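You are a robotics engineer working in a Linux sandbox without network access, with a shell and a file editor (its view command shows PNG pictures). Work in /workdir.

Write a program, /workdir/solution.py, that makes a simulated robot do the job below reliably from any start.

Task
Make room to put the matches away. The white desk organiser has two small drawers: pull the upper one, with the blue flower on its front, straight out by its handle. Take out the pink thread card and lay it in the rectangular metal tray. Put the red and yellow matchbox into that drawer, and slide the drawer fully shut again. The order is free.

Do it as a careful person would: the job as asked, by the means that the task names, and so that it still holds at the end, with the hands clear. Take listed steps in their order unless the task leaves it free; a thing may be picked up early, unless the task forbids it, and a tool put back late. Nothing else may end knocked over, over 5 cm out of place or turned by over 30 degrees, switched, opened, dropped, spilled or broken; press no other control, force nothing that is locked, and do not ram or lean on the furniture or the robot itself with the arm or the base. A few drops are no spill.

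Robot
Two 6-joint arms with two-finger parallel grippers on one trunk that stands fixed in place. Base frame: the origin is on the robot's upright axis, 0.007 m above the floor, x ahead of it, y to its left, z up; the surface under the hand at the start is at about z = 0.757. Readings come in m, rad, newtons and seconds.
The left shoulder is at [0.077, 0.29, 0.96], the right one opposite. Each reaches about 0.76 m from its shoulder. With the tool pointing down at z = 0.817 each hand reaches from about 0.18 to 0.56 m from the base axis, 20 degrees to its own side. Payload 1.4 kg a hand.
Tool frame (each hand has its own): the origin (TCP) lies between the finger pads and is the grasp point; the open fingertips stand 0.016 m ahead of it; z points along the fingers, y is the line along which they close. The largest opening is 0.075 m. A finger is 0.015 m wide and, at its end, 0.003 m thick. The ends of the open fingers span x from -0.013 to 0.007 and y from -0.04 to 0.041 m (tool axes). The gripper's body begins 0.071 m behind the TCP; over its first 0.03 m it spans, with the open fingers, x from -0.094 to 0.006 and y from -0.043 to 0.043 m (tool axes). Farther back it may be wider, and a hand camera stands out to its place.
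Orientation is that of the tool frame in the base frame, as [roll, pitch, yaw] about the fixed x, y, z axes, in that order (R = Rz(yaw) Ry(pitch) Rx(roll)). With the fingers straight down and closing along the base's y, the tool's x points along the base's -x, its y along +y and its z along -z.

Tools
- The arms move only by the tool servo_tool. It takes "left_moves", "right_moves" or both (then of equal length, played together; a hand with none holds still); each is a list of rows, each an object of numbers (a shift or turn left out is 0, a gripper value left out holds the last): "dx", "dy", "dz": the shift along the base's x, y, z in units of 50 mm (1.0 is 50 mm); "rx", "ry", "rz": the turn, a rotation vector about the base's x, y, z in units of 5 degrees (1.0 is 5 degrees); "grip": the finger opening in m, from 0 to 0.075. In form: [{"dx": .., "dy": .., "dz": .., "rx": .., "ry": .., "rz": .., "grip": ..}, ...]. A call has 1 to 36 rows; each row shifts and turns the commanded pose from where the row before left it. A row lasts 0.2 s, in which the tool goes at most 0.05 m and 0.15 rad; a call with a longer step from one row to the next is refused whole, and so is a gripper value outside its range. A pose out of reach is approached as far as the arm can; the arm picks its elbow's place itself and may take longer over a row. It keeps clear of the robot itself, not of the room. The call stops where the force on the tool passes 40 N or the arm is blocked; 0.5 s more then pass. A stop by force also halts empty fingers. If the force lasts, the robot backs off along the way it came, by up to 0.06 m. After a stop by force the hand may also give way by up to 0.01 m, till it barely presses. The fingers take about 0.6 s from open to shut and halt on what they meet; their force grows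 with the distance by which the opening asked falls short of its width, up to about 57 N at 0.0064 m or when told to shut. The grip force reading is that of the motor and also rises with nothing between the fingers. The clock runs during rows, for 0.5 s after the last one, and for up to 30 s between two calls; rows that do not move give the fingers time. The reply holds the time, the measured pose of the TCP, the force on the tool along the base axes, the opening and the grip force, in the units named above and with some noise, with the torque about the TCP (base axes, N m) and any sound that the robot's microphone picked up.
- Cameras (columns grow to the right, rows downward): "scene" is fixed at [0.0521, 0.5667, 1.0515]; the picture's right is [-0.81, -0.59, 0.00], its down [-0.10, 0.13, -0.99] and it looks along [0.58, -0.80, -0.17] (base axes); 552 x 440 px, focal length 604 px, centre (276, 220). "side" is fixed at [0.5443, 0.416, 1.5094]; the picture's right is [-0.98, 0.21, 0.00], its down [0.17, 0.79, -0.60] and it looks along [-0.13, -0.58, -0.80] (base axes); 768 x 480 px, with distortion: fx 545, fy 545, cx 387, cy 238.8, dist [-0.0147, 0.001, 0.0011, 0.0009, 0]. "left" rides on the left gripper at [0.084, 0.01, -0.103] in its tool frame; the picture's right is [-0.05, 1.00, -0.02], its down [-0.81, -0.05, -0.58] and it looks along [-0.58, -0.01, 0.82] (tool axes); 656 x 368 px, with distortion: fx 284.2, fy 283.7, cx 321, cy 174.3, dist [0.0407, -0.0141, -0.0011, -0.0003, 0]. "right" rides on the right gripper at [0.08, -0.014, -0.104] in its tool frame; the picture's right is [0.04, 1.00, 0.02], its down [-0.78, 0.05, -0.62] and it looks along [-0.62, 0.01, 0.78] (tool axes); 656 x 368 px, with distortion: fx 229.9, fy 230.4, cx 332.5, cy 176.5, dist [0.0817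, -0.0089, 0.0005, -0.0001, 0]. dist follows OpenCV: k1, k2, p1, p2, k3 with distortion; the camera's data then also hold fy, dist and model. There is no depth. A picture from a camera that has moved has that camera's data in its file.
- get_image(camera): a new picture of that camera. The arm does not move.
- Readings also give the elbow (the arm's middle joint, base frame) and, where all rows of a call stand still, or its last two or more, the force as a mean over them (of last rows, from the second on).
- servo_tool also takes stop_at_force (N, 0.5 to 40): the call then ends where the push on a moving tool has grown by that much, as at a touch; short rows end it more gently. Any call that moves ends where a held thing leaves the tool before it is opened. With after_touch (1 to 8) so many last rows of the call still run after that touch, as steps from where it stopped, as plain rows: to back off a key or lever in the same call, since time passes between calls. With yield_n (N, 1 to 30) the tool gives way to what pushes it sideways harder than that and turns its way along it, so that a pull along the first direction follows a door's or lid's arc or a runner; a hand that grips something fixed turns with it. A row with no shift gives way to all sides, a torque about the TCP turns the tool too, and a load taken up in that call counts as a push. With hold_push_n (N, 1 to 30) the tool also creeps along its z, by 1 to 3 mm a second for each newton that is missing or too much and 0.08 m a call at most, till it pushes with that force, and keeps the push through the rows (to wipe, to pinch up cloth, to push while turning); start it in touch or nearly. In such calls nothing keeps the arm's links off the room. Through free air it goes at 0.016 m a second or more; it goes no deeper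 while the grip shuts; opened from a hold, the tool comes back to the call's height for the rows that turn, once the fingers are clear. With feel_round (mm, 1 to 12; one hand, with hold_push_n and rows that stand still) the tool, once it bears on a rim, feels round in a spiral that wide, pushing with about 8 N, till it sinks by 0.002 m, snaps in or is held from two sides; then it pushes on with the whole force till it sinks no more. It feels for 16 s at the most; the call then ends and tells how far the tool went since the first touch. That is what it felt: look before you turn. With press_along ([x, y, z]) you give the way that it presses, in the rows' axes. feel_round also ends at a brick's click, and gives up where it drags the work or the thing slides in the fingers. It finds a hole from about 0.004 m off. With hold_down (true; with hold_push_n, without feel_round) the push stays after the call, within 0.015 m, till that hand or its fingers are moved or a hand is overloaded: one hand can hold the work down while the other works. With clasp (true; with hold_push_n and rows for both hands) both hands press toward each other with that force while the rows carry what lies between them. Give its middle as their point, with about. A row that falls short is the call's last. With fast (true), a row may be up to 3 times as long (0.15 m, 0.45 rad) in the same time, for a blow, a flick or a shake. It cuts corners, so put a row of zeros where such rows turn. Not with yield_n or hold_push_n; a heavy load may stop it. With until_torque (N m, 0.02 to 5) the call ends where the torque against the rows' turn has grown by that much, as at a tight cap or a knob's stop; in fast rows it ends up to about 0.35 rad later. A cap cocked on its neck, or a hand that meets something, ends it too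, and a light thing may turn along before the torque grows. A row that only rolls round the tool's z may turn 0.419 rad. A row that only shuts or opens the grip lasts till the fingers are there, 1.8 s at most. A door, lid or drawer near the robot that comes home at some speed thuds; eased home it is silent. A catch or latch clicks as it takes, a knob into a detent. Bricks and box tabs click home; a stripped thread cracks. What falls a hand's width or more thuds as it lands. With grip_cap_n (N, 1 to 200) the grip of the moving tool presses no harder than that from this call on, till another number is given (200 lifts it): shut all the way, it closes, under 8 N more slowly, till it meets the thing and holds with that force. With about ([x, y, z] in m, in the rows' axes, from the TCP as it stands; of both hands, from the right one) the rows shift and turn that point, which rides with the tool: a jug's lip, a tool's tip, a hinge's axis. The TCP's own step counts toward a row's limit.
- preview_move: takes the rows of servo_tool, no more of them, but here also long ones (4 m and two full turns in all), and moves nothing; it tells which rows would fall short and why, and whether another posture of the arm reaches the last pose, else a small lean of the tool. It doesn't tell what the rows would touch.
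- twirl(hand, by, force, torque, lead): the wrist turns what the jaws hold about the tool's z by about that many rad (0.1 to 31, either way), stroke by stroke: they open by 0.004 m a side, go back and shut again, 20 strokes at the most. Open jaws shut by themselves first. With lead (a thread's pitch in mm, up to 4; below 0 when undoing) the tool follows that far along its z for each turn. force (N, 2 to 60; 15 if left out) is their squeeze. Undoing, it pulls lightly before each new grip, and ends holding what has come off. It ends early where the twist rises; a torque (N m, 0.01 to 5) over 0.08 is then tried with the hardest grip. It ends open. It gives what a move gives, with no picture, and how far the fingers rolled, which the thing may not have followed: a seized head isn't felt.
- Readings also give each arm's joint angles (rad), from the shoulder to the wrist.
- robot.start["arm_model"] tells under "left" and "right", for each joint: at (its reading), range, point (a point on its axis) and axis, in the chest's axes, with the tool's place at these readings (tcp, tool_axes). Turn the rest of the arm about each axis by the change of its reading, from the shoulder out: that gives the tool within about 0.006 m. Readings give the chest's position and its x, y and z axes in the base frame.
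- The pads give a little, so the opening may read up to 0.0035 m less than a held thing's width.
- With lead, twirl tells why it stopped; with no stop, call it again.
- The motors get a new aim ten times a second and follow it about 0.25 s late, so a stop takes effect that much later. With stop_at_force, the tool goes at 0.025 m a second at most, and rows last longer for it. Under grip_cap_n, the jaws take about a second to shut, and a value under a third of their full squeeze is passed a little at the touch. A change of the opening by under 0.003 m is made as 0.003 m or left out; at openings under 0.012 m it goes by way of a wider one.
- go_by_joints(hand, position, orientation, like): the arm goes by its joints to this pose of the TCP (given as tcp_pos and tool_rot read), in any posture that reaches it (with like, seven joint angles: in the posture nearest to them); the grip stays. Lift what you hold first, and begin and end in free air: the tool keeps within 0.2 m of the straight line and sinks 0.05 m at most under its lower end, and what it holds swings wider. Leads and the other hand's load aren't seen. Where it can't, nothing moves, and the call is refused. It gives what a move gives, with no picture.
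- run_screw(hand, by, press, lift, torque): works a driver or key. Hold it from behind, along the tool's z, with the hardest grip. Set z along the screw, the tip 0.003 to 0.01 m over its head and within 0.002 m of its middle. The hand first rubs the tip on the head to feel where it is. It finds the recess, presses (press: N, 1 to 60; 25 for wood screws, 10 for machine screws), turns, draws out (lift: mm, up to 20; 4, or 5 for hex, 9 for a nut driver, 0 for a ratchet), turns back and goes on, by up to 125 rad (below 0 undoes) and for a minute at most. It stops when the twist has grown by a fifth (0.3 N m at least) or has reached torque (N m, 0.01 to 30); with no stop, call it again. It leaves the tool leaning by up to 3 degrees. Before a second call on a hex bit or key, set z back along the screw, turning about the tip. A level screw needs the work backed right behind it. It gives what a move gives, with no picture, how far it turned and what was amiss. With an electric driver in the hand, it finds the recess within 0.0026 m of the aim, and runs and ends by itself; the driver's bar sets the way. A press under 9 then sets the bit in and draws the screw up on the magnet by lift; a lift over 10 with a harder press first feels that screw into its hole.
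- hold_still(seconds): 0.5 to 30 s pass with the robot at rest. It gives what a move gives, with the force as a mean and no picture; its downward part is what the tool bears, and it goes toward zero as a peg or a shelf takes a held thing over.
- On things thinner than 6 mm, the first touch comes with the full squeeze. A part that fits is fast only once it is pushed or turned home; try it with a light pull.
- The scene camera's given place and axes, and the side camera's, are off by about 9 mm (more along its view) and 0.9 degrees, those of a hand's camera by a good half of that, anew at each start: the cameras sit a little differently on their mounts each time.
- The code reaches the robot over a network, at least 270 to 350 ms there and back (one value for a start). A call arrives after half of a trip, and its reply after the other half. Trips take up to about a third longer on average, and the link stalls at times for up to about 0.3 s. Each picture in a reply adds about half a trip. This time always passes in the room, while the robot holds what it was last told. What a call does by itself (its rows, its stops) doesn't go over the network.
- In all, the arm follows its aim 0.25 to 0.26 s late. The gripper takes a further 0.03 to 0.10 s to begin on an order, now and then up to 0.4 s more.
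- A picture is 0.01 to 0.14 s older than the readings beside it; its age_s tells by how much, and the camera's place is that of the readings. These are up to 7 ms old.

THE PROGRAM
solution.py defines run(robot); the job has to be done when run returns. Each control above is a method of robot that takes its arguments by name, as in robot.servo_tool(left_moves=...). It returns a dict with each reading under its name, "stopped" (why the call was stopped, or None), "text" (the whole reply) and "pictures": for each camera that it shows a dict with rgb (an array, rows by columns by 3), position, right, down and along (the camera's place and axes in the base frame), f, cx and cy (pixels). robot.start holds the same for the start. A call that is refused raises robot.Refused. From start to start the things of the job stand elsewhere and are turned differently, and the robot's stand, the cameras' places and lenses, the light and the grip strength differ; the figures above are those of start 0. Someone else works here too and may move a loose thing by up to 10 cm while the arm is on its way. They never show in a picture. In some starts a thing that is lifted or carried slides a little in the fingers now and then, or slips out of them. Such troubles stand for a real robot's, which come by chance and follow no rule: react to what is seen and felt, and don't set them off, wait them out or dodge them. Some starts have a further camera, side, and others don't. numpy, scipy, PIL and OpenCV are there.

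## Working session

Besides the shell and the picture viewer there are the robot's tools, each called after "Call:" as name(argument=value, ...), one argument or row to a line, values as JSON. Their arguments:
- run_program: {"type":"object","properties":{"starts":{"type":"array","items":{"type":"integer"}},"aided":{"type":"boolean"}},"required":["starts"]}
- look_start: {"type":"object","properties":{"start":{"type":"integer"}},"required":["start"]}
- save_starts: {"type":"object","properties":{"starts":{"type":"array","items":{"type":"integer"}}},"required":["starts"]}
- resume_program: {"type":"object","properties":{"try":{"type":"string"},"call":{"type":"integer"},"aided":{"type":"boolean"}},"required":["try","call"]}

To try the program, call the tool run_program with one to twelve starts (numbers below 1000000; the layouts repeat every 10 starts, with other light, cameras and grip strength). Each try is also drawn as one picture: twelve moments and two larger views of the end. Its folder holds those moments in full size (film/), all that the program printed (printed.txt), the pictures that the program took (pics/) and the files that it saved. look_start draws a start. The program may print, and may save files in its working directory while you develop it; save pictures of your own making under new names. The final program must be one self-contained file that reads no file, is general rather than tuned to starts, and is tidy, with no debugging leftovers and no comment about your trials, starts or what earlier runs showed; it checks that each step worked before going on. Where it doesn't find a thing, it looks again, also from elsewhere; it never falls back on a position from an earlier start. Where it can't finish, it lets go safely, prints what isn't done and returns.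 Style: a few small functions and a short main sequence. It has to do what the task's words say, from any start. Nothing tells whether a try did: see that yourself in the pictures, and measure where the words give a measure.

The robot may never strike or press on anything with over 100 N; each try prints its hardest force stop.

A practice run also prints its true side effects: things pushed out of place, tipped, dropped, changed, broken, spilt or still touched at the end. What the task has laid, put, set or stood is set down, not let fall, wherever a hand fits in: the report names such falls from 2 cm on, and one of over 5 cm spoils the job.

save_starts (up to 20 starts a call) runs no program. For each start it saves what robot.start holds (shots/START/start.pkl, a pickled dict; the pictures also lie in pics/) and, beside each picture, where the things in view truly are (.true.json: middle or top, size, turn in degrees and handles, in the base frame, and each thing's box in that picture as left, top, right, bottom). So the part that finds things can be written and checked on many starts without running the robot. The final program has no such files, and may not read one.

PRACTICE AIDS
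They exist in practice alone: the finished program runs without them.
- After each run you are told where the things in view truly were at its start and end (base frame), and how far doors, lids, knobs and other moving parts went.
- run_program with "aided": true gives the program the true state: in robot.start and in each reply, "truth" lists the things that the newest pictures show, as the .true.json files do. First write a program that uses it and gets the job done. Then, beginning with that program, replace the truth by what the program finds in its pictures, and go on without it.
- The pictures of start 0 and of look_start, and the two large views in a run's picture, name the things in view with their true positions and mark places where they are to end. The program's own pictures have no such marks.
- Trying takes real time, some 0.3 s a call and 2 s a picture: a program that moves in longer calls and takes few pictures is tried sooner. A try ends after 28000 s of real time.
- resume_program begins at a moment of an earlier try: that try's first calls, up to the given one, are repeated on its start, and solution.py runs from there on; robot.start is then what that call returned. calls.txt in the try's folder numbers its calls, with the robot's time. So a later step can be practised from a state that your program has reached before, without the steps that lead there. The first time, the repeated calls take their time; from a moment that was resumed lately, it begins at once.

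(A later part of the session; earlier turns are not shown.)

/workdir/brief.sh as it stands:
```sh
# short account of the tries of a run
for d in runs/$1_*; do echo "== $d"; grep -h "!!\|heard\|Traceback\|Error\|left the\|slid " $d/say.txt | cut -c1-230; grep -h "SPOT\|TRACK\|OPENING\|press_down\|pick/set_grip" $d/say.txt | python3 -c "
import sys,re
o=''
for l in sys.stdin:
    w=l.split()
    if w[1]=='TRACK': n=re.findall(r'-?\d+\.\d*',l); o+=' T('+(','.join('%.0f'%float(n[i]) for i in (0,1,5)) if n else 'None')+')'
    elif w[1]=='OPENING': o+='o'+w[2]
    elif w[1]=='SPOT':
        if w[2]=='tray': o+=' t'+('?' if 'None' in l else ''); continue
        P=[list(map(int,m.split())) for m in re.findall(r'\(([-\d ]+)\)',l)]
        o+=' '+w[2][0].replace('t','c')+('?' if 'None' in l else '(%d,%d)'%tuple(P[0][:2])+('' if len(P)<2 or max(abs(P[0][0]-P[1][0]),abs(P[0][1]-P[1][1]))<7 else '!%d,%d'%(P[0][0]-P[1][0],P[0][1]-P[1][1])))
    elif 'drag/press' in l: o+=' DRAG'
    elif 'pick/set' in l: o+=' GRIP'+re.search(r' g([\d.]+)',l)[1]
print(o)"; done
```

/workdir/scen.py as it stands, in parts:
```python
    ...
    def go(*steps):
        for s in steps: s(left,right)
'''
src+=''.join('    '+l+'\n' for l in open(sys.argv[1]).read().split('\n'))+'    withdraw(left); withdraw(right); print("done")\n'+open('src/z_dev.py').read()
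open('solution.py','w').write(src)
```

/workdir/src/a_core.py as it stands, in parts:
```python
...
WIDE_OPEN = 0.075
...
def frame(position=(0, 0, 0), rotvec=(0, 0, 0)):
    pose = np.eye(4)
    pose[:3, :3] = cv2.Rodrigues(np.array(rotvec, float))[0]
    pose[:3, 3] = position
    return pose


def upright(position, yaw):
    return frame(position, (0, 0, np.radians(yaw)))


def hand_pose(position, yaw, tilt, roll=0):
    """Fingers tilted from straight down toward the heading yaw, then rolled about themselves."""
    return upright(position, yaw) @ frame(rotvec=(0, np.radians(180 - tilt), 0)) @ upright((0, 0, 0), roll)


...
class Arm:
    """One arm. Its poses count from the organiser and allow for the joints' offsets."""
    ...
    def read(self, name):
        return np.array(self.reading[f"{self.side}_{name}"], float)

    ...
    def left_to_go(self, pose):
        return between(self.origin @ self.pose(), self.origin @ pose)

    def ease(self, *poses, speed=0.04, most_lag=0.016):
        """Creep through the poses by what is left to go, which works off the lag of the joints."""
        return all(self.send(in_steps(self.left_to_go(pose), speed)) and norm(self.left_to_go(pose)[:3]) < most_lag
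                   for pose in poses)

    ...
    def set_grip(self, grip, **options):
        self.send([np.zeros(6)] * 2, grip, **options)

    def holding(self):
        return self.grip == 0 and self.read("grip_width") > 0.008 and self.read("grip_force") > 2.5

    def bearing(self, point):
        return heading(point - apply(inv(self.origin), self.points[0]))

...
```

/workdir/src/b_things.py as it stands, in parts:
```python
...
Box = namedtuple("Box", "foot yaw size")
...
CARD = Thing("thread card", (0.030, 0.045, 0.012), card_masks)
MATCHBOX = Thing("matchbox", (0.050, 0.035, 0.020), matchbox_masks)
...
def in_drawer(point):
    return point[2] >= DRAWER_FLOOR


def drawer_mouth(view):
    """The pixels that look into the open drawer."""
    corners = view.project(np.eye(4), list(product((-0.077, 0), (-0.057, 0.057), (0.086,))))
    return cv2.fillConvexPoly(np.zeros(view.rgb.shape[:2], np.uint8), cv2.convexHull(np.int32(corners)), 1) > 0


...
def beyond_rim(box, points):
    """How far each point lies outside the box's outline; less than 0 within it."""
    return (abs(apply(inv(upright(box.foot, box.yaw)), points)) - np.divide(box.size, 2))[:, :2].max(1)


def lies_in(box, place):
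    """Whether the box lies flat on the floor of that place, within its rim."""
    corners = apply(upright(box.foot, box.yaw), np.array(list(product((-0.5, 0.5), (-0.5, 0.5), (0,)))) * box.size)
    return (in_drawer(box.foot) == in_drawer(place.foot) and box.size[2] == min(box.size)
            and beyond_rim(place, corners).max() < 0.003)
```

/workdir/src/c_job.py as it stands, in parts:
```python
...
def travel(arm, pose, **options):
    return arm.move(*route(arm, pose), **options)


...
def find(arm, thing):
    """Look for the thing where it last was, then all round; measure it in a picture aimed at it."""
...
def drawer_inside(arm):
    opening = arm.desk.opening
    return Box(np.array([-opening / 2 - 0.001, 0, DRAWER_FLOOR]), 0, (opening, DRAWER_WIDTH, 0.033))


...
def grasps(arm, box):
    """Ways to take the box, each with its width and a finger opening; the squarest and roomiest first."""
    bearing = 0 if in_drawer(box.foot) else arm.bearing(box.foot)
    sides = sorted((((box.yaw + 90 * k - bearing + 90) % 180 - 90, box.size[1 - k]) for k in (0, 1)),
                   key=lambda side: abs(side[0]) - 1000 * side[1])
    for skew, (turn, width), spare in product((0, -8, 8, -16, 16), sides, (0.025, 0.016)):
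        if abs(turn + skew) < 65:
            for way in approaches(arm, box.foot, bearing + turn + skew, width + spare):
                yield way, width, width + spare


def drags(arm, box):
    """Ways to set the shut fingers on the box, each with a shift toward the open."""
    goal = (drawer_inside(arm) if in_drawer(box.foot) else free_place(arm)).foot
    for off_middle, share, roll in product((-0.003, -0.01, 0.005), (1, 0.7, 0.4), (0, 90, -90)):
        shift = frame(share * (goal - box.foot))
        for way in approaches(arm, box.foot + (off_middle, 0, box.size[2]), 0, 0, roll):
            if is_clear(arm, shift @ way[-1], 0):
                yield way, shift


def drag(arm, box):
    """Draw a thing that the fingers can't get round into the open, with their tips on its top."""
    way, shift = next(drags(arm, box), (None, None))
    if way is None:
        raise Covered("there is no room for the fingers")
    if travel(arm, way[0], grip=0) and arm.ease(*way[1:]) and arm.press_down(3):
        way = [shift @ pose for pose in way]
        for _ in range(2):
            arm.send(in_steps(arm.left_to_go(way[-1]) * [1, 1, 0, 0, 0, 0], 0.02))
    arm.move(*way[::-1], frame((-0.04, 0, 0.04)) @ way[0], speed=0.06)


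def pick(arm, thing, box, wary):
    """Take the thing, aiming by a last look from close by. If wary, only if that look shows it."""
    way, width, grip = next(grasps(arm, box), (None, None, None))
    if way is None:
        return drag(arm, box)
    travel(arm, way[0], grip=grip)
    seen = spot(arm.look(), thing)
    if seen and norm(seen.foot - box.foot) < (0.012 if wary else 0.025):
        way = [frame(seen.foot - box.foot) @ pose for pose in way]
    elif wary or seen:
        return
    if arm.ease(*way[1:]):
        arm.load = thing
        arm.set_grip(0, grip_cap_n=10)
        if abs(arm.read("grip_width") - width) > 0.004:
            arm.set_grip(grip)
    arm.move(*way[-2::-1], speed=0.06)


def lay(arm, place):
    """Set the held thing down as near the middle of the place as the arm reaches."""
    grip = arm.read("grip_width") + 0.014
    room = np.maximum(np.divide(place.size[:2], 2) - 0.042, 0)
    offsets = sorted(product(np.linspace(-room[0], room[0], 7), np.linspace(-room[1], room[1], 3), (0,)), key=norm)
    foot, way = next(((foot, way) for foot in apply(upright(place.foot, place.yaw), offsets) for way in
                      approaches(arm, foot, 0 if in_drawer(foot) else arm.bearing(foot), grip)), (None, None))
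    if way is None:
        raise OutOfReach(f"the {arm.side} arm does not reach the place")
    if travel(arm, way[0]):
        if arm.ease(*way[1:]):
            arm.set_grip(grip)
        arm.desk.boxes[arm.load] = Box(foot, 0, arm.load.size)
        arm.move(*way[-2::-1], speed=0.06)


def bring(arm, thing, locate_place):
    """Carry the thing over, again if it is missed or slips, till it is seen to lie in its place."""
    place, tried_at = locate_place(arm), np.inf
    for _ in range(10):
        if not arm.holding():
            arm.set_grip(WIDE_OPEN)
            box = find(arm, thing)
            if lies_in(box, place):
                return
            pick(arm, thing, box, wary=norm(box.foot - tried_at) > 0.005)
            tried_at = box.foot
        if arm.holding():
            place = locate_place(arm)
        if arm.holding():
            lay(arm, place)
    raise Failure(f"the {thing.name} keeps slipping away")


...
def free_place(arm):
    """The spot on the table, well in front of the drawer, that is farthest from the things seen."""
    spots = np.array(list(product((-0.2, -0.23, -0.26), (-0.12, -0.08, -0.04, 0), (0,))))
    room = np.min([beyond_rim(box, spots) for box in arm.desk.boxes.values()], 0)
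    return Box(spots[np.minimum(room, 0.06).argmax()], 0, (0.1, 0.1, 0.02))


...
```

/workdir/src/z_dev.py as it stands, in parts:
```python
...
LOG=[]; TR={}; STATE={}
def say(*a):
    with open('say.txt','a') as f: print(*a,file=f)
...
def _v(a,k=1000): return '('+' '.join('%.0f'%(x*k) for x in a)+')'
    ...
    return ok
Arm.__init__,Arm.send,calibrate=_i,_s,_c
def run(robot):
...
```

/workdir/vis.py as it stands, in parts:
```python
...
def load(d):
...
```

Call:
run_program(
  starts=[27,31,28,36,34,32],
  aided=true,
)

```text
start 27: the program ran to its end; ended at 310 s after 163 calls; force stops 0; side effects: none; picture: runs/021_start27/film.png
truly, at the start (base frame, m): upper organiser drawer middle [0.661, 0.173, 0.813], slid to 0.0 (shut 0.0, open 0.085); pink thread card middle [0.654, 0.165, 0.812], turned -77.0 degrees; candle tray top [0.356, -0.064, 0.759], turned -96.0 degrees; matchbox middle [0.38, 0.19, 0.765], turned -19.0 degrees; cooling tray middle [0.356, -0.064, 0.763], turned -96.0 degrees; foil mould middle [0.313, 0.325, 0.758], turned 26.0 degrees; foil mould middle [0.392, 0.329, 0.758], turned -101.0 degrees; foil mould middle [0.466, 0.305, 0.758], turned -149.0 degrees; foil mould middle [0.464, 0.347, 0.758], turned 138.0 degrees; foil mould middle [0.413, 0.395, 0.758], turned -66.0 degrees; tabbed wick middle [0.537, 0.314, 0.756], turned 155.0 degrees; foil mould middle [0.484, 0.385, 0.758], turned 20.0 degrees; tabbed wick middle [0.551, 0.313, 0.757], turned -8.0 degrees; tabbed wick middle [0.544, 0.323, 0.756], turned 41.0 degrees; foil mould middle [0.452, 0.425, 0.758], turned 56.0 degrees; tabbed wick middle [0.538, 0.353, 0.764], turned -3.0 degrees
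truly, at the end (base frame, m): upper organiser drawer middle [0.664, 0.17, 0.813], slid to 0.0 (shut 0.0, open 0.085); pink thread card middle [0.358, -0.073, 0.765], turned -142.0 degrees; candle tray top [0.356, -0.064, 0.759], turned -96.0 degrees; matchbox middle [0.664, 0.167, 0.816], turned -3.0 degrees; sponge middle [0.344, -0.397, 0.771]; foil mould middle [0.313, 0.325, 0.758], turned 26.0 degrees; wax-filled foil mould middle [0.348, 0.465, 0.758], turned 93.0 degrees; steel spoon middle [0.264, 0.509, 0.76], turned -89.0 degrees; plastic wax scraper middle [0.43, -0.478, 0.762], turned 81.0 degrees; foil mould middle [0.392, 0.329, 0.758], turned -101.0 degrees; foil mould middle [0.413, 0.395, 0.758], turned -66.0 degrees; foil mould middle [0.385, 0.484, 0.758], turned 129.0 degrees; foil mould middle [0.44, 0.464, 0.758], turned -86.0 degrees; foil mould middle [0.452, 0.425, 0.758], turned 56.0 degrees; foil mould middle [0.399, 0.531, 0.758], turned 146.0 degrees; hot plate knob middle [0.245, 0.636, 0.783], turned to 0.0 degrees (shut 0.0, open 240.0)
truly, parts that move: upper organiser drawer slides from 0 (shut) to 85 (open) mm: 0 at the start, 0 to 85 on the way, 0 at the end; lower organiser drawer slides from 0 (shut) to 85 (open) mm: 0 at the start, 0 to 0 on the way, 0 at the end; hot plate knob turns from 0 (shut) to 240 (open) degrees: 0 at the start, 0 to 0 on the way, 0 at the end
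done

start 31: the program ran to its end; ended at 271 s after 147 calls; force stops 0; side effects: none; picture: runs/021_start31/film.png
truly, at the start (base frame, m): upper organiser drawer middle [0.626, 0.163, 0.824], slid to 0.0 (shut 0.0, open 0.085); pink thread card middle [0.619, 0.156, 0.823], turned -78.0 degrees; candle tray top [0.463, -0.059, 0.769], turned 1.0 degrees; matchbox middle [0.453, 0.159, 0.775], turned -131.0 degrees; foil mould middle [0.269, 0.313, 0.768], turned 95.0 degrees; foil mould middle [0.387, 0.298, 0.768], turned -64.0 degrees; foil mould middle [0.362, 0.359, 0.768], turned -124.0 degrees; cooling tray middle [0.463, -0.059, 0.773], turned 1.0 degrees; foil mould middle [0.438, 0.337, 0.768], turned 137.0 degrees; foil mould middle [0.384, 0.43, 0.768], turned -70.0 degrees; foil mould middle [0.459, 0.374, 0.768], turned 18.0 degrees; tabbed wick middle [0.51, 0.302, 0.766], turned 153.0 degrees; foil mould middle [0.428, 0.415, 0.768], turned 54.0 degrees; wax-filled foil mould middle [0.325, 0.459, 0.768], turned 92.0 degrees; tabbed wick middle [0.524, 0.3, 0.768], turned -9.0 degrees; tabbed wick middle [0.518, 0.311, 0.766], turned 40.0 degrees
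truly, at the end (base frame, m): upper organiser drawer middle [0.625, 0.16, 0.824], slid to 0.0 (shut 0.0, open 0.085); pink thread card middle [0.461, -0.066, 0.775], turned -131.0 degrees; candle tray top [0.463, -0.059, 0.769], turned 1.0 degrees; matchbox middle [0.62, 0.159, 0.827], turned -91.0 degrees; sponge middle [0.296, -0.403, 0.781]; wax-filled foil mould middle [0.325, 0.459, 0.768], turned 92.0 degrees; foil mould middle [0.362, 0.359, 0.768], turned -124.0 degrees; plastic wax scraper middle [0.379, -0.486, 0.772], turned 79.0 degrees; foil mould middle [0.384, 0.43, 0.768], turned -70.0 degrees; foil mould middle [0.363, 0.476, 0.768], turned 127.0 degrees; foil mould middle [0.387, 0.298, 0.768], turned -64.0 degrees; foil mould middle [0.428, 0.415, 0.768], turned 54.0 degrees; foil mould middle [0.417, 0.455, 0.768], turned -88.0 degrees; foil mould middle [0.379, 0.522, 0.768], turned 144.0 degrees; foil mould middle [0.438, 0.337, 0.768], turned 137.0 degrees; foil mould middle [0.41, 0.496, 0.768], turned -136.0 degrees
truly, parts that move: upper organiser drawer slides from 0 (shut) to 85 (open) mm: 0 at the start, 0 to 83.8 on the way, 0 at the end; lower organiser drawer slides from 0 (shut) to 85 (open) mm: 0 at the start, 0 to 0 on the way, 0 at the end
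done

start 28: the program ran to its end; ended at 309 s after 156 calls; force stops 0; side effects: none; picture: runs/021_start28/film.png
truly, at the start (base frame, m): upper organiser drawer middle [0.6, 0.236, 0.832], slid to 0.0 (shut 0.0, open 0.085); pink thread card middle [0.594, 0.228, 0.831], turned -74.0 degrees; candle tray top [0.323, -0.059, 0.777], turned -150.0 degrees; matchbox middle [0.363, 0.219, 0.783], turned -65.0 degrees; cooling tray middle [0.323, -0.059, 0.781], turned -150.0 degrees; foil mould middle [0.357, 0.332, 0.777], turned -85.0 degrees; foil mould middle [0.329, 0.384, 0.777], turned -136.0 degrees; foil mould middle [0.253, 0.382, 0.777], turned 24.0 degrees; foil mould middle [0.398, 0.385, 0.777], turned 169.0 degrees; foil mould middle [0.31, 0.455, 0.777], turned -60.0 degrees; tabbed wick middle [0.468, 0.385, 0.775], turned 159.0 degrees; tabbed wick middle [0.482, 0.384, 0.776], turned -3.0 degrees; foil mould middle [0.41, 0.451, 0.777], turned 24.0 degrees; tabbed wick middle [0.474, 0.394, 0.775], turned 46.0 degrees; flower snow globe middle [0.591, 0.231, 0.923], turned -86.0 degrees; tabbed wick middle [0.466, 0.423, 0.783], turned 1.0 degrees
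truly, at the end (base frame, m): upper organiser drawer middle [0.602, 0.234, 0.832], slid to 0.0 (shut 0.0, open 0.085); pink thread card middle [0.329, -0.066, 0.783], turned -144.0 degrees; candle tray top [0.324, -0.061, 0.777], turned -150.0 degrees; matchbox middle [0.594, 0.232, 0.835], turned 2.0 degrees; foil mould middle [0.253, 0.382, 0.777], turned 24.0 degrees; foil mould middle [0.329, 0.384, 0.777], turned -136.0 degrees; foil mould middle [0.31, 0.455, 0.777], turned -60.0 degrees; sponge middle [0.328, -0.339, 0.79]; foil mould middle [0.357, 0.332, 0.777], turned -85.0 degrees; foil mould middle [0.398, 0.385, 0.777], turned 169.0 degrees; plastic wax scraper middle [0.419, -0.413, 0.78], turned 85.0 degrees; foil mould middle [0.41, 0.451, 0.777], turned 24.0 degrees; steel spoon middle [0.181, 0.559, 0.778], turned -85.0 degrees; tabbed wick middle [0.468, 0.385, 0.775], turned 159.0 degrees; crushed foil mould middle [0.466, -0.513, 0.78], turned -60.0 degrees; tabbed wick middle [0.474, 0.394, 0.775], turned 46.0 degrees
truly, parts that move: upper organiser drawer slides from 0 (shut) to 85 (open) mm: 0 at the start, 0 to 83.6 on the way, 0 at the end; lower organiser drawer slides from 0 (shut) to 85 (open) mm: 0 at the start, 0 to 0 on the way, 0 at the end
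done

start 36: the program ran to its end; ended at 269 s after 165 calls; force stops 1, the hardest at 63 N; side effects: none; picture: runs/021_start36/film.png
truly, at the start (base frame, m): upper organiser drawer middle [0.623, 0.213, 0.83], slid to 0.0 (shut 0.0, open 0.085); pink thread card middle [0.616, 0.206, 0.829], turned -73.0 degrees; candle tray top [0.428, -0.037, 0.776], turned -21.0 degrees; matchbox middle [0.318, 0.17, 0.782], turned 79.0 degrees; foil mould middle [0.396, 0.309, 0.775], turned -60.0 degrees; foil mould middle [0.277, 0.359, 0.775], turned 57.0 degrees; foil mould middle [0.349, 0.38, 0.775], turned -166.0 degrees; foil mould middle [0.415, 0.386, 0.775], turned 142.0 degrees; cooling tray middle [0.428, -0.037, 0.78], turned -21.0 degrees; tabbed wick middle [0.491, 0.358, 0.773], turned 159.0 degrees; foil mould middle [0.347, 0.453, 0.775], turned -64.0 degrees; foil mould middle [0.433, 0.424, 0.775], turned 23.0 degrees; tabbed wick middle [0.504, 0.357, 0.775], turned -4.0 degrees; tabbed wick middle [0.497, 0.367, 0.773], turned 45.0 degrees; tabbed wick middle [0.489, 0.396, 0.782], turned 1.0 degrees; foil mould middle [0.399, 0.462, 0.775], turned 60.0 degrees
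truly, at the end (base frame, m): upper organiser drawer middle [0.626, 0.212, 0.83], slid to 0.0 (shut 0.0, open 0.085); pink thread card middle [0.43, -0.043, 0.782], turned -132.0 degrees; candle tray top [0.428, -0.037, 0.776], turned -21.0 degrees; matchbox middle [0.621, 0.211, 0.833], turned 94.0 degrees; foil mould middle [0.277, 0.359, 0.775], turned 57.0 degrees; foil mould middle [0.349, 0.38, 0.775], turned -166.0 degrees; sponge middle [0.342, -0.365, 0.788]; wax-filled foil mould middle [0.292, 0.497, 0.775], turned 97.0 degrees; foil mould middle [0.347, 0.453, 0.775], turned -64.0 degrees; foil mould middle [0.328, 0.517, 0.775], turned 133.0 degrees; foil mould middle [0.396, 0.309, 0.775], turned -60.0 degrees; steel spoon middle [0.205, 0.535, 0.777], turned -85.0 degrees; foil mould middle [0.415, 0.386, 0.775], turned 142.0 degrees; foil mould middle [0.399, 0.462, 0.775], turned 60.0 degrees; foil mould middle [0.384, 0.501, 0.775], turned -83.0 degrees; foil mould middle [0.433, 0.424, 0.775], turned 23.0 degrees
truly, parts that move: upper organiser drawer slides from 0 (shut) to 85 (open) mm: 0 at the start, 0 to 84.7 on the way, 0 at the end; lower organiser drawer slides from 0 (shut) to 85 (open) mm: 0 at the start, 0 to 0 on the way, 0 at the end
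done

start 34: the program ran to its end; ended at 452 s after 225 calls; force stops 0; side effects: none; picture: runs/021_start34/film.png
truly, at the start (base frame, m): upper organiser drawer middle [0.632, 0.221, 0.826], slid to 0.0 (shut 0.0, open 0.085); pink thread card middle [0.625, 0.214, 0.825], turned -74.0 degrees; candle tray top [0.439, -0.071, 0.772], turned -135.0 degrees; matchbox middle [0.445, 0.17, 0.778], turned -166.0 degrees; upper organiser drawer top [0.638, 0.222, 0.817], turned -86.0 degrees; foil mould middle [0.313, 0.365, 0.771], turned 70.0 degrees; foil mould middle [0.408, 0.329, 0.771], turned -80.0 degrees; cooling tray middle [0.439, -0.071, 0.776], turned -135.0 degrees; foil mould middle [0.383, 0.408, 0.771], turned -110.0 degrees; foil mould middle [0.428, 0.392, 0.771], turned 142.0 degrees; tabbed wick middle [0.503, 0.363, 0.769], turned 159.0 degrees; foil mould middle [0.446, 0.43, 0.771], turned 23.0 degrees; tabbed wick middle [0.516, 0.363, 0.77], turned -4.0 degrees; flower snow globe middle [0.623, 0.217, 0.917], turned -86.0 degrees; tabbed wick middle [0.509, 0.373, 0.769], turned 45.0 degrees; foil mould middle [0.366, 0.479, 0.771], turned -65.0 degrees
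truly, at the end (base frame, m): upper organiser drawer middle [0.636, 0.222, 0.826], slid to 0.0 (shut 0.0, open 0.085); pink thread card middle [0.446, -0.082, 0.778], turned -136.0 degrees; candle tray top [0.439, -0.071, 0.772], turned -135.0 degrees; matchbox middle [0.656, 0.221, 0.829], turned -176.0 degrees; foil mould middle [0.313, 0.365, 0.771], turned 70.0 degrees; sponge middle [0.353, -0.359, 0.784]; foil mould middle [0.408, 0.329, 0.771], turned -80.0 degrees; plastic wax scraper middle [0.443, -0.434, 0.775], turned 84.0 degrees; tabbed wick middle [0.491, 0.433, 0.769], turned 29.0 degrees; tabbed wick middle [0.501, 0.402, 0.777], turned 1.0 degrees; tabbed wick middle [0.503, 0.363, 0.769], turned 159.0 degrees; tabbed wick middle [0.505, 0.418, 0.768], turned 99.0 degrees; tabbed wick middle [0.507, 0.436, 0.77], turned 97.0 degrees; tabbed wick middle [0.509, 0.373, 0.769], turned 45.0 degrees; tabbed wick middle [0.509, 0.447, 0.772], turned 85.0 degrees; tabbed wick middle [0.514, 0.418, 0.771], turned -124.0 degrees
truly, parts that move: upper organiser drawer slides from 0 (shut) to 85 (open) mm: 0 at the start, 0 to 85 on the way, 0 at the end; lower organiser drawer slides from 0 (shut) to 85 (open) mm: 0 at the start, 0 to 0 on the way, 0 at the end
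done

start 32: the program ran to its end; ended at 273 s after 141 calls; force stops 0; side effects: none; picture: runs/021_start32/film.png
truly, at the start (base frame, m): upper organiser drawer middle [0.626, 0.283, 0.814], slid to 0.0 (shut 0.0, open 0.085); candle tray top [0.342, -0.023, 0.759], turned 135.0 degrees; matchbox middle [0.424, 0.167, 0.765], turned 161.0 degrees; upper organiser drawer top [0.632, 0.283, 0.805], turned -84.0 degrees; cooling tray middle [0.342, -0.023, 0.763], turned 135.0 degrees; foil mould middle [0.276, 0.354, 0.758], turned 52.0 degrees; foil mould middle [0.378, 0.366, 0.758], turned -70.0 degrees; foil mould middle [0.327, 0.443, 0.758], turned -162.0 degrees; foil mould middle [0.422, 0.431, 0.758], turned 146.0 degrees; super glue tube middle [0.593, 0.436, 0.909], turned 4.0 degrees; foil mould middle [0.426, 0.482, 0.758], turned 25.0 degrees; glass scent bottle middle [0.588, 0.493, 0.937], turned -78.0 degrees; epoxy sachet middle [0.608, 0.417, 0.905], turned 5.0 degrees; tabbed wick middle [0.485, 0.417, 0.756], turned 160.0 degrees; foil mould middle [0.345, 0.529, 0.758], turned -63.0 degrees; foil mould middle [0.39, 0.519, 0.758], turned 61.0 degrees
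truly, at the end (base frame, m): upper organiser drawer middle [0.624, 0.276, 0.814], slid to 0.0 (shut 0.0, open 0.085); pink thread card middle [0.347, -0.031, 0.765], turned -142.0 degrees; candle tray top [0.343, -0.024, 0.759], turned 135.0 degrees; matchbox middle [0.611, 0.278, 0.817], turned 95.0 degrees; foil mould middle [0.276, 0.354, 0.758], turned 52.0 degrees; foil mould middle [0.327, 0.443, 0.758], turned -162.0 degrees; foil mould middle [0.378, 0.366, 0.758], turned -70.0 degrees; wax-filled foil mould middle [0.282, 0.55, 0.758], turned 99.0 degrees; foil mould middle [0.345, 0.529, 0.758], turned -63.0 degrees; foil mould middle [0.422, 0.431, 0.758], turned 146.0 degrees; sponge middle [0.357, -0.309, 0.771]; foil mould middle [0.39, 0.519, 0.758], turned 61.0 degrees; foil mould middle [0.426, 0.482, 0.758], turned 25.0 degrees; foil mould middle [0.318, 0.572, 0.758], turned 134.0 degrees; foil mould middle [0.374, 0.557, 0.758], turned -81.0 degrees; plastic wax scraper middle [0.449, -0.381, 0.762], turned 86.0 degrees
truly, parts that move: upper organiser drawer slides from 0 (shut) to 85 (open) mm: 0 at the start, 0 to 85 on the way, 0 at the end; lower organiser drawer slides from 0 (shut) to 85 (open) mm: 0 at the start, 0 to 0 on the way, 0 at the end
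done
```

```bash
cd /workdir && sh brief.sh 021
```

```text
== runs/021_start27
155 L push/ease t286 tip (1 -14 66) lag (6 -0 -13) F (-7 -0 4) g0.0 16.9   heard: thud
 t t m? m? T(-1,1,-0)o0.0 m? m? m(-234,20) m(-234,20) m(-231,20) GRIP49.7 T(None) T(-0,-0,0)o-0.5 T(-1,-1,-1)o85.0 t T(0,1,-0)oNone c(-17,-23) DRAG T(-0,-0,0)oNone c(-45,-1) c(-44,-1) GRIP44.6 t c(-248,-257)!3,-12 T(0,-0,-0)o85.5 T(-0,0,-0)oNone m(-237,91) m(-239,93)!-7,-1 m(-239,91)!-7,-3 GRIP50.8 T(-0,-0,0)oNone T(0,-0,-0)oNone m(-36,-3) T(0,-0,-0)o86.0 T(4,1,-2)o-0.5
== runs/021_start28
148 L push/ease t286 tip (1 -13 65) lag (7 1 -10) F (-10 -0 5) g0.0 15.9   heard: thud
 t t m(-190,-3) m(-191,-2) m(-186,-1) GRIP49.8 T(None) T(-1,0,0)o-1.5 T(-0,-0,-0)o83.5 t T(0,0,-0)oNone c(-44,-7) c(-43,-7) GRIP44.5 t c(-237,-297)!4,-15 T(-1,-0,0)o83.5 T(0,0,-0)oNone m(-103,-5) m(-107,-1) DRAG m(-196,-115) m(-197,-115) m(-197,-117)!-1,-7 GRIP49.8 T(-0,0,0)oNone T(0,-0,-0)oNone m(-44,-1) T(-1,-0,0)o83.5 T(3,-1,-1)o-1.0
== runs/021_start31
139 L push/ease t247 tip (2 -13 65) lag (7 -4 -10) F (-8 2 4) g0.0 0.1   heard: thud
 t t m(-127,-7) m(-122,-6) m(-122,-4) GRIP34.8 T(None) T(-1,-1,0)o-2.0 T(-1,-1,-0)o83.5 t T(0,1,-0)o84.5 c(-43,-6) c(-42,-7) GRIP44.2 t c(-106,-235) T(-0,-1,0)o83.0 T(0,0,-0)o84.0 m(-130,76) m(-130,76) m? m(-131,75) m? GRIP37.0 T(0,0,-0)o84.0 T(-0,-0,0)o84.5 m(-39,-1) T(-0,-0,-0)o84.0 T(-0,-1,-1)o-2.5
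== runs/021_start32
133 L push/ease t250 tip (1 -15 63) lag (5 2 -5) F (-10 0 7) g0.0 43.0   heard: thud
 t t m(-164,-95) m(-164,-97) m(-166,-94) GRIP49.8 T(None) T(-1,-0,0)o-2.0 T(-2,-2,-1)o85.0 t T(0,0,-0)o86.0 c(-45,-7) c(-46,-8) GRIP44.5 t c(-245,-294)!9,-9 T(-0,-1,0)o85.0 T(0,0,0)o85.5 m(-90,-62) m(-95,-60) m(-92,-61) GRIP36.2 T(0,0,-0)o86.0 T(-0,-0,-0)o86.0 m(-50,3) T(-1,0,0)o85.5 T(0,-2,-2)o-2.0
== runs/021_start34
126 L push/ease t242 tip (0 -14 63) lag (7 1 -10) F (-5 -1 0) g0.0 0.4   heard: thud
217 L push/ease t428 tip (1 -14 64) lag (9 1 -10) F (-8 2 4) g0.0 0.5   heard: thud
 t t m(-143,-39) m(-143,-38) m(-140,-40) GRIP49.7 T(None) T(0,-0,-0)o-0.5 T(1,-0,0)o85.0 t T(-0,0,-0)o82.0 c(-44,-7) c(-43,-7) GRIP44.3 t c(-152,-299)!6,-10 T(0,-0,0)o84.0 T(-0,0,-0)oNone m? m? m? T(0,-0,-0)o82.0 m? m? m? m? m? m? T(-0,-0,0)o84.0 T(1,0,0)o-1.0 t m(-60,-12) m(-61,-11) m(-60,-11) m(-60,-10) GRIP49.7 m(-201,-122) T(0,0,-0)o-0.5 T(0,-1,0)o85.5 T(0,0,-0)oNone m(-202,-123)!2,-7 m(-201,-122) GRIP49.7 T(-0,0,0)oNone T(-0,-0,-0)o83.0 m(-46,1) T(0,0,0)o86.0 T(1,-0,0)o-0.5
== runs/021_start36
55 L plant t71 tip (-272 62 46) lag (0 0 0) F (-1 -0 0) g14.9 0.2 !! stopped in row 5 (left hand): the held thing left the tool; the commanded pose is now the measured one stopped in row 5 (left hand): the held thing left the tool
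59 L plant/set_grip t76 tip (-266 68 21) lag (0 0 0) F (-3 4 3) g36.7 0.1 !! stopped in row 1 (left hand): the force on the tool passed its limit at 63 N (the readings are from after the stop); the commanded pose is now the measur
157 L push/ease t245 tip (2 -14 66) lag (9 6 -8) F (-7 1 4) g0.0 0.9   heard: thud
 t t m(-258,-17) m(-258,-19) m(-260,-17) GRIP34.7 T(None) T(0,-0,-0)o-1.0 T(-0,-0,-0)o85.5 t T(0,0,-0)o86.0 c(-45,-7) c(-44,-7) GRIP44.5 t c(-161,-247)!4,-10 T(-0,-0,0)o85.0 T(-1,0,0)o85.5 m(-271,46) m(-269,47) m(-270,49) GRIP34.8 T(1,0,-0)o85.5 T(0,-0,0)o85.5 m(-39,-1) T(-0,-0,0)o85.5 T(3,0,-1)o-1.0
```

```bash
cd /workdir && awk '$1>=44 && $1<=61' runs/021_start36/say.txt | cut -c1-330; python3 - <<'EOF'
import pickle
L=pickle.load(open('runs/021_start36/log.pkl','rb'))
for k in (55,59): print(L[k][1]['text'])
EOF
grep -n "drag" runs/021_start28/say.txt | cut -c1-150; grep "pick/" runs/021_start32/say.txt | tail -5 | cut -c1-150;  grep "pick/" runs/021_start31/say.txt | tail -5 | cut -c1-150
```

```text
44 L plant/pick t64 tip (-261 -16 44) lag (3 -2 3) F (0 -0 -3) g34.7 10.3  
45 PREVIEW left hand would fall short: row 4, 5 (row 4: the arm would meet the robot's body; short by 0.038 m and 0.0 rad
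46 PREVIEW left hand would fall short: row 4, 5 (row 4: the arm would meet the robot's body; short by 0.041 m and 0.0 rad
47 PREVIEW left hand would fall short: row 4, 5 (row 4: the arm would meet the robot's body; short by 0.048 m and 0.0 rad
48 PREVIEW left hand would fall short: row 2, 3, 4, 5 (row 2: the arm would meet the robot's body; short by 0.005 m and 0
49 PREVIEW left hand would fall short: row 2, 3, 4, 5 (row 2: the arm would meet the robot's body; short by 0.006 m and 0
50 PREVIEW left hand would fall short: row 2, 3, 4, 5 (row 2: the arm would meet the robot's body; short by 0.005 m and 0
51 PREVIEW left hand would fall short: row 4, 5 (row 4: the arm would meet the robot's body; short by 0.02 m and 0.0 rad;
52 PREVIEW left hand would fall short: row 4, 5 (row 4: the arm would meet the robot's body; short by 0.025 m and 0.0 rad
53 PREVIEW left hand would fall short: row 4, 5 (row 4: the arm would meet the robot's body; short by 0.029 m and 0.0 rad
55 L plant t71 tip (-272 62 46) lag (0 0 0) F (-1 -0 0) g14.9 0.2 !! stopped in row 5 (left hand): the held thing left the tool; the commanded pose is now the measured one stopped in row 5 (left hand): the held thing left the tool; the commanded pose is now the measured one
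56 L plant/ease t72 tip (-272 61 32) lag (-2 0 -2) F (1 1 1) g0.0 0.1  
57 L plant/ease t74 tip (-272 62 20) lag (-3 0 -8) F (-4 2 12) g0.0 0.0  
58 L plant/ease t75 tip (-273 61 17) lag (-2 0 -23) F (-11 3 35) g0.0 0.0  
59 L plant/set_grip t76 tip (-266 68 21) lag (0 0 0) F (-3 4 3) g36.7 0.1 !! stopped in row 1 (left hand): the force on the tool passed its limit at 63 N (the readings are from after the stop); the commanded pose is now the measured one
60 L plant t78 tip (-280 56 41) lag (6 5 6) F (-3 2 -1) g13.0 0.0  
61 L slide_drawer/inspect_drawer t80 tip (-111 -6 142) lag (4 6 3) F (-6 1 -2) g74.5 0.1  
clock: 70.7
left_tcp_pos: [0.2973, 0.2486, 0.8332]
left_tool_rot: [3.088, 0.358, 2.911]
left_wrist_force: [-0.9, -0.5, 0.2]
left_wrist_torque: [-0.02, -0.03, -0.02]
left_grip_width: 0.0149
left_grip_force: 0.2
left_joint angles: [0.251, -0.087, 0.0, 2.534, 0.34, 1.632, 0.019]
left_elbow: [0.0571, 0.3011, 1.2229]
right_tcp_pos: [0.2258, -0.4322, 1.0057]
right_tool_rot: [3.074, -0.035, 3.105]
right_wrist_force: [0.1, -0.1, -0.1]
right_wrist_torque: [0.0, -0.04, 0.01]
right_grip_width: 0.075
right_grip_force: 0.0
right_joint angles: [-0.595, -0.026, 0.0, 1.759, 1.475, 1.531, -0.559]
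right_elbow: [0.0711, -0.307, 1.224]
left joints allow a turn about the tool's z of: [2.269, -2.094]
chest position: [-0.0002, -0.0002, 0.9602]
chest axes: [[1.0, 0.0, 0.0], [0.0, 1.0, 0.0], [0.0, 0.0, 1.0]]
stopped in row 5 (left hand): the held thing left the tool; the commanded pose is now the measured one
clock: 76.0
left_tcp_pos: [0.3026, 0.2547, 0.8081]
left_tool_rot: [3.053, 0.365, 2.908]
left_wrist_force: [-2.9, 3.9, 3.4]
left_mean force: [-12.03, 2.69, 34.75]
left_wrist_torque: [-0.02, 0.06, -0.11]
left_grip_width: 0.0367
left_grip_force: 0.1
left_joint angles: [0.246, 0.007, 0.0, 2.578, 0.194, 1.663, 0.01]
left_elbow: [0.081, 0.295, 1.2239]
right_tcp_pos: [0.2259, -0.4322, 1.0057]
right_tool_rot: [3.074, -0.035, 3.107]
right_wrist_force: [0.6, -0.4, -0.2]
right_mean force: [-0.39, -0.37, 0.22]
right_wrist_torque: [0.01, -0.01, 0.01]
right_grip_width: 0.075
right_grip_force: 0.0
right_joint angles: [-0.593, -0.026, 0.0, 1.759, 1.475, 1.531, -0.559]
right_elbow: [0.0711, -0.307, 1.224]
left joints allow a turn about the tool's z of: [2.269, -2.094]
chest position: [-0.0, 0.0, 0.9599]
chest axes: [[1.0, 0.0, 0.0], [0.0, 1.0, 0.0], [0.0, 0.0, 1.0]]
stops so far: 1, the hardest at 63 N
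stopped in row 1 (left hand): the force on the tool passed its limit at 63 N (the readings are from after the stop); the commanded pose is now the measured one
105:103 L pick/drag t192 tip (-110 -1 67) lag (2 -0 -0) F (1 -1 1) g20.5 0.0  
106:104 L drag/ease t193 tip (-107 -1 52) lag (1 -1 -2) F (-5 1 2) g0.0 0.1  
107:105 L drag/ease t195 tip (-105 -3 36) lag (-3 0 -4) F (-0 1 2) g0.0 0.1  
108:106 L drag/ease t196 tip (-107 -2 22) lag (-4 0 -4) F (-0 0 1) g0.0 0.1  
109:107 L drag/press_down t199 tip (-108 -1 21) lag (-10 2 -10) F (-1 -1 4) g0.0 0.1  
110:109 L pick/drag t209 tip (-201 -116 21) lag (-10 -4 -11) F (-1 4 3) g0.0 0.0  
111:110 L pick/drag t210 tip (-202 -118 22) lag (-9 -6 -12) F (-1 3 4) g0.0 0.1  
112:111 L pick/drag t214 tip (-243 -118 101) lag (2 -2 6) F (1 0 -2) g0.0 0.1  
77 L pick/set_grip t148 tip (-43 -8 52) lag (-4 1 -6) F (-1 0 1) g44.5 13.4  
105 L pick/ease t192 tip (-100 -66 31) lag (1 -0 -2) F (-4 2 1) g60.0 0.1  
106 L pick/ease t194 tip (-92 -66 15) lag (-1 2 -3) F (-3 1 2) g60.0 0.3  
107 L pick/ease t195 tip (-88 -61 5) lag (-3 3 -6) F (1 -1 2) g60.0 0.0  
108 L pick/set_grip t198 tip (-89 -61 4) lag (-2 3 -5) F (-1 0 2) g36.2 13.4  
77 L pick/set_grip t143 tip (-39 -6 53) lag (-3 -2 -5) F (0 1 1) g44.2 14.6  
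111 L pick/ease t192 tip (-128 76 31) lag (1 -4 -2) F (-1 -0 0) g60.0 0.0  
112 L pick/ease t193 tip (-125 75 17) lag (-2 -4 -5) F (0 -0 2) g60.0 0.1  
113 L pick/ease t194 tip (-129 75 0) lag (-2 -5 -3) F (-0 1 2) g60.0 0.1  
114 L pick/set_grip t197 tip (-129 74 0) lag (-2 -4 -3) F (-2 1 2) g37.0 10.9  
```

```bash
cd /workdir && python3 - <<'EOF'
p='src/b_things.py'; s=open(p).read()
s=s.replace('''    return (in_drawer(box.foot) == in_drawer(place.foot) and box.size[2] == min(box.size)
            and beyond_rim(place, corners).max() < 0.003)''','''    return is_flat(box) and in_drawer(box.foot) == in_drawer(place.foot) and beyond_rim(place, corners).max() < 0.003''')
s=s.replace('''def drawer_mouth(view):''','''def is_flat(box):
    return box.size[2] == min(box.size)


def drawer_mouth(view):''')
open(p,'w').write(s)
p='src/c_job.py'; s=open(p).read()
s=s.replace("        if abs(turn + skew) < 65:","        if abs(turn + skew) < 65 and is_flat(box):")
s=s.replace('''    """Ways to set the shut fingers on the box, each with a shift toward the open."""
    goal = (drawer_inside(arm) if in_drawer(box.foot) else free_place(arm)).foot
''','''    """Ways to set the shut fingers on the box, each with a shift that brings it into the open or tips it flat."""
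    way_out = (drawer_inside(arm) if in_drawer(box.foot) else free_place(arm)).foot - box.foot
    if not is_flat(box):
        across = upright((0, 0, 0), box.yaw)[:3, np.argmin(box.size)]
        way_out = np.copysign(box.size[2], across @ way_out) * across
''').replace("shift = frame(share * (goal - box.foot))","shift = frame(share * way_out)")
s=s.replace('''    """Draw a thing that the fingers can't get round into the open, with their tips on its top."""''','''    """Move a thing that can't be grasped as it lies, with the fingertips on its top."""''')
s=s.replace('''        if arm.ease(*way[1:]):
            arm.set_grip(grip)
        arm.desk.boxes[arm.load] = Box(foot, 0, arm.load.size)
''','''        arm.desk.boxes[arm.load] = Box(foot, 0, arm.load.size)
        if arm.ease(*way[1:]):
            arm.set_grip(grip)
            arm.load = None
''')
s=s.replace('''till it is seen to lie in its place."""''','''till it is set down and seen in its place."""''').replace("            if lies_in(box, place):","            if lies_in(box, place) and arm.load is not thing:")
open(p,'w').write(s)
p='src/z_dev.py'; s=open(p).read()
s=s.replace("Arm.__init__,Arm.send,calibrate=","""def _ease(self,*poses,speed=0.04,most_lag=Arm.ease.__kwdefaults__['most_lag']):
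    for pose in poses:
        ok=_e0(self,pose,speed=speed,most_lag=most_lag); say(len(LOG)-1,'LEFT',_sys._getframe(1).f_code.co_name,_v(self.left_to_go(pose)[:3]),'' if ok else '!! lag')
        if not ok: return False
    return True
_e0=Arm.ease; Arm.ease=_ease
Arm.__init__,Arm.send,calibrate=""")
open(p,'w').write(s)
EOF
cat > s2.py <<'EOF'
rng=np.random.default_rng(layout)
def drop(thing,x,y,z):
    for _ in range(6):
        if not left.holding(): left.set_grip(WIDE_OPEN); pick(left,thing,find(left,thing),False)
    p=np.array([x,y,z])+rng.uniform(-.015,.015,3)
    travel(left,hand_pose(p,left.bearing(p),rng.uniform(0,70) if z<.17 else 29)); left.set_grip(0.065); say(0,'OPENING DROP')
go(clear_the_way,open_drawer)
left.desk.boxes[CARD]=drawer_inside(left)
for p in ((-.15,0,.11),(-.2,-.14,.125)):
    drop(CARD,*p); go(lay_card_in_tray)
for p in ((-.2,-.05,.12),(-.17,-.03,.16),(-.085,0,.195)):
    drop(MATCHBOX,*p); go(put_matchbox_in_drawer)
go(shut_drawer)
EOF
python3 scen.py s2.py
```

```text
(no output)
```

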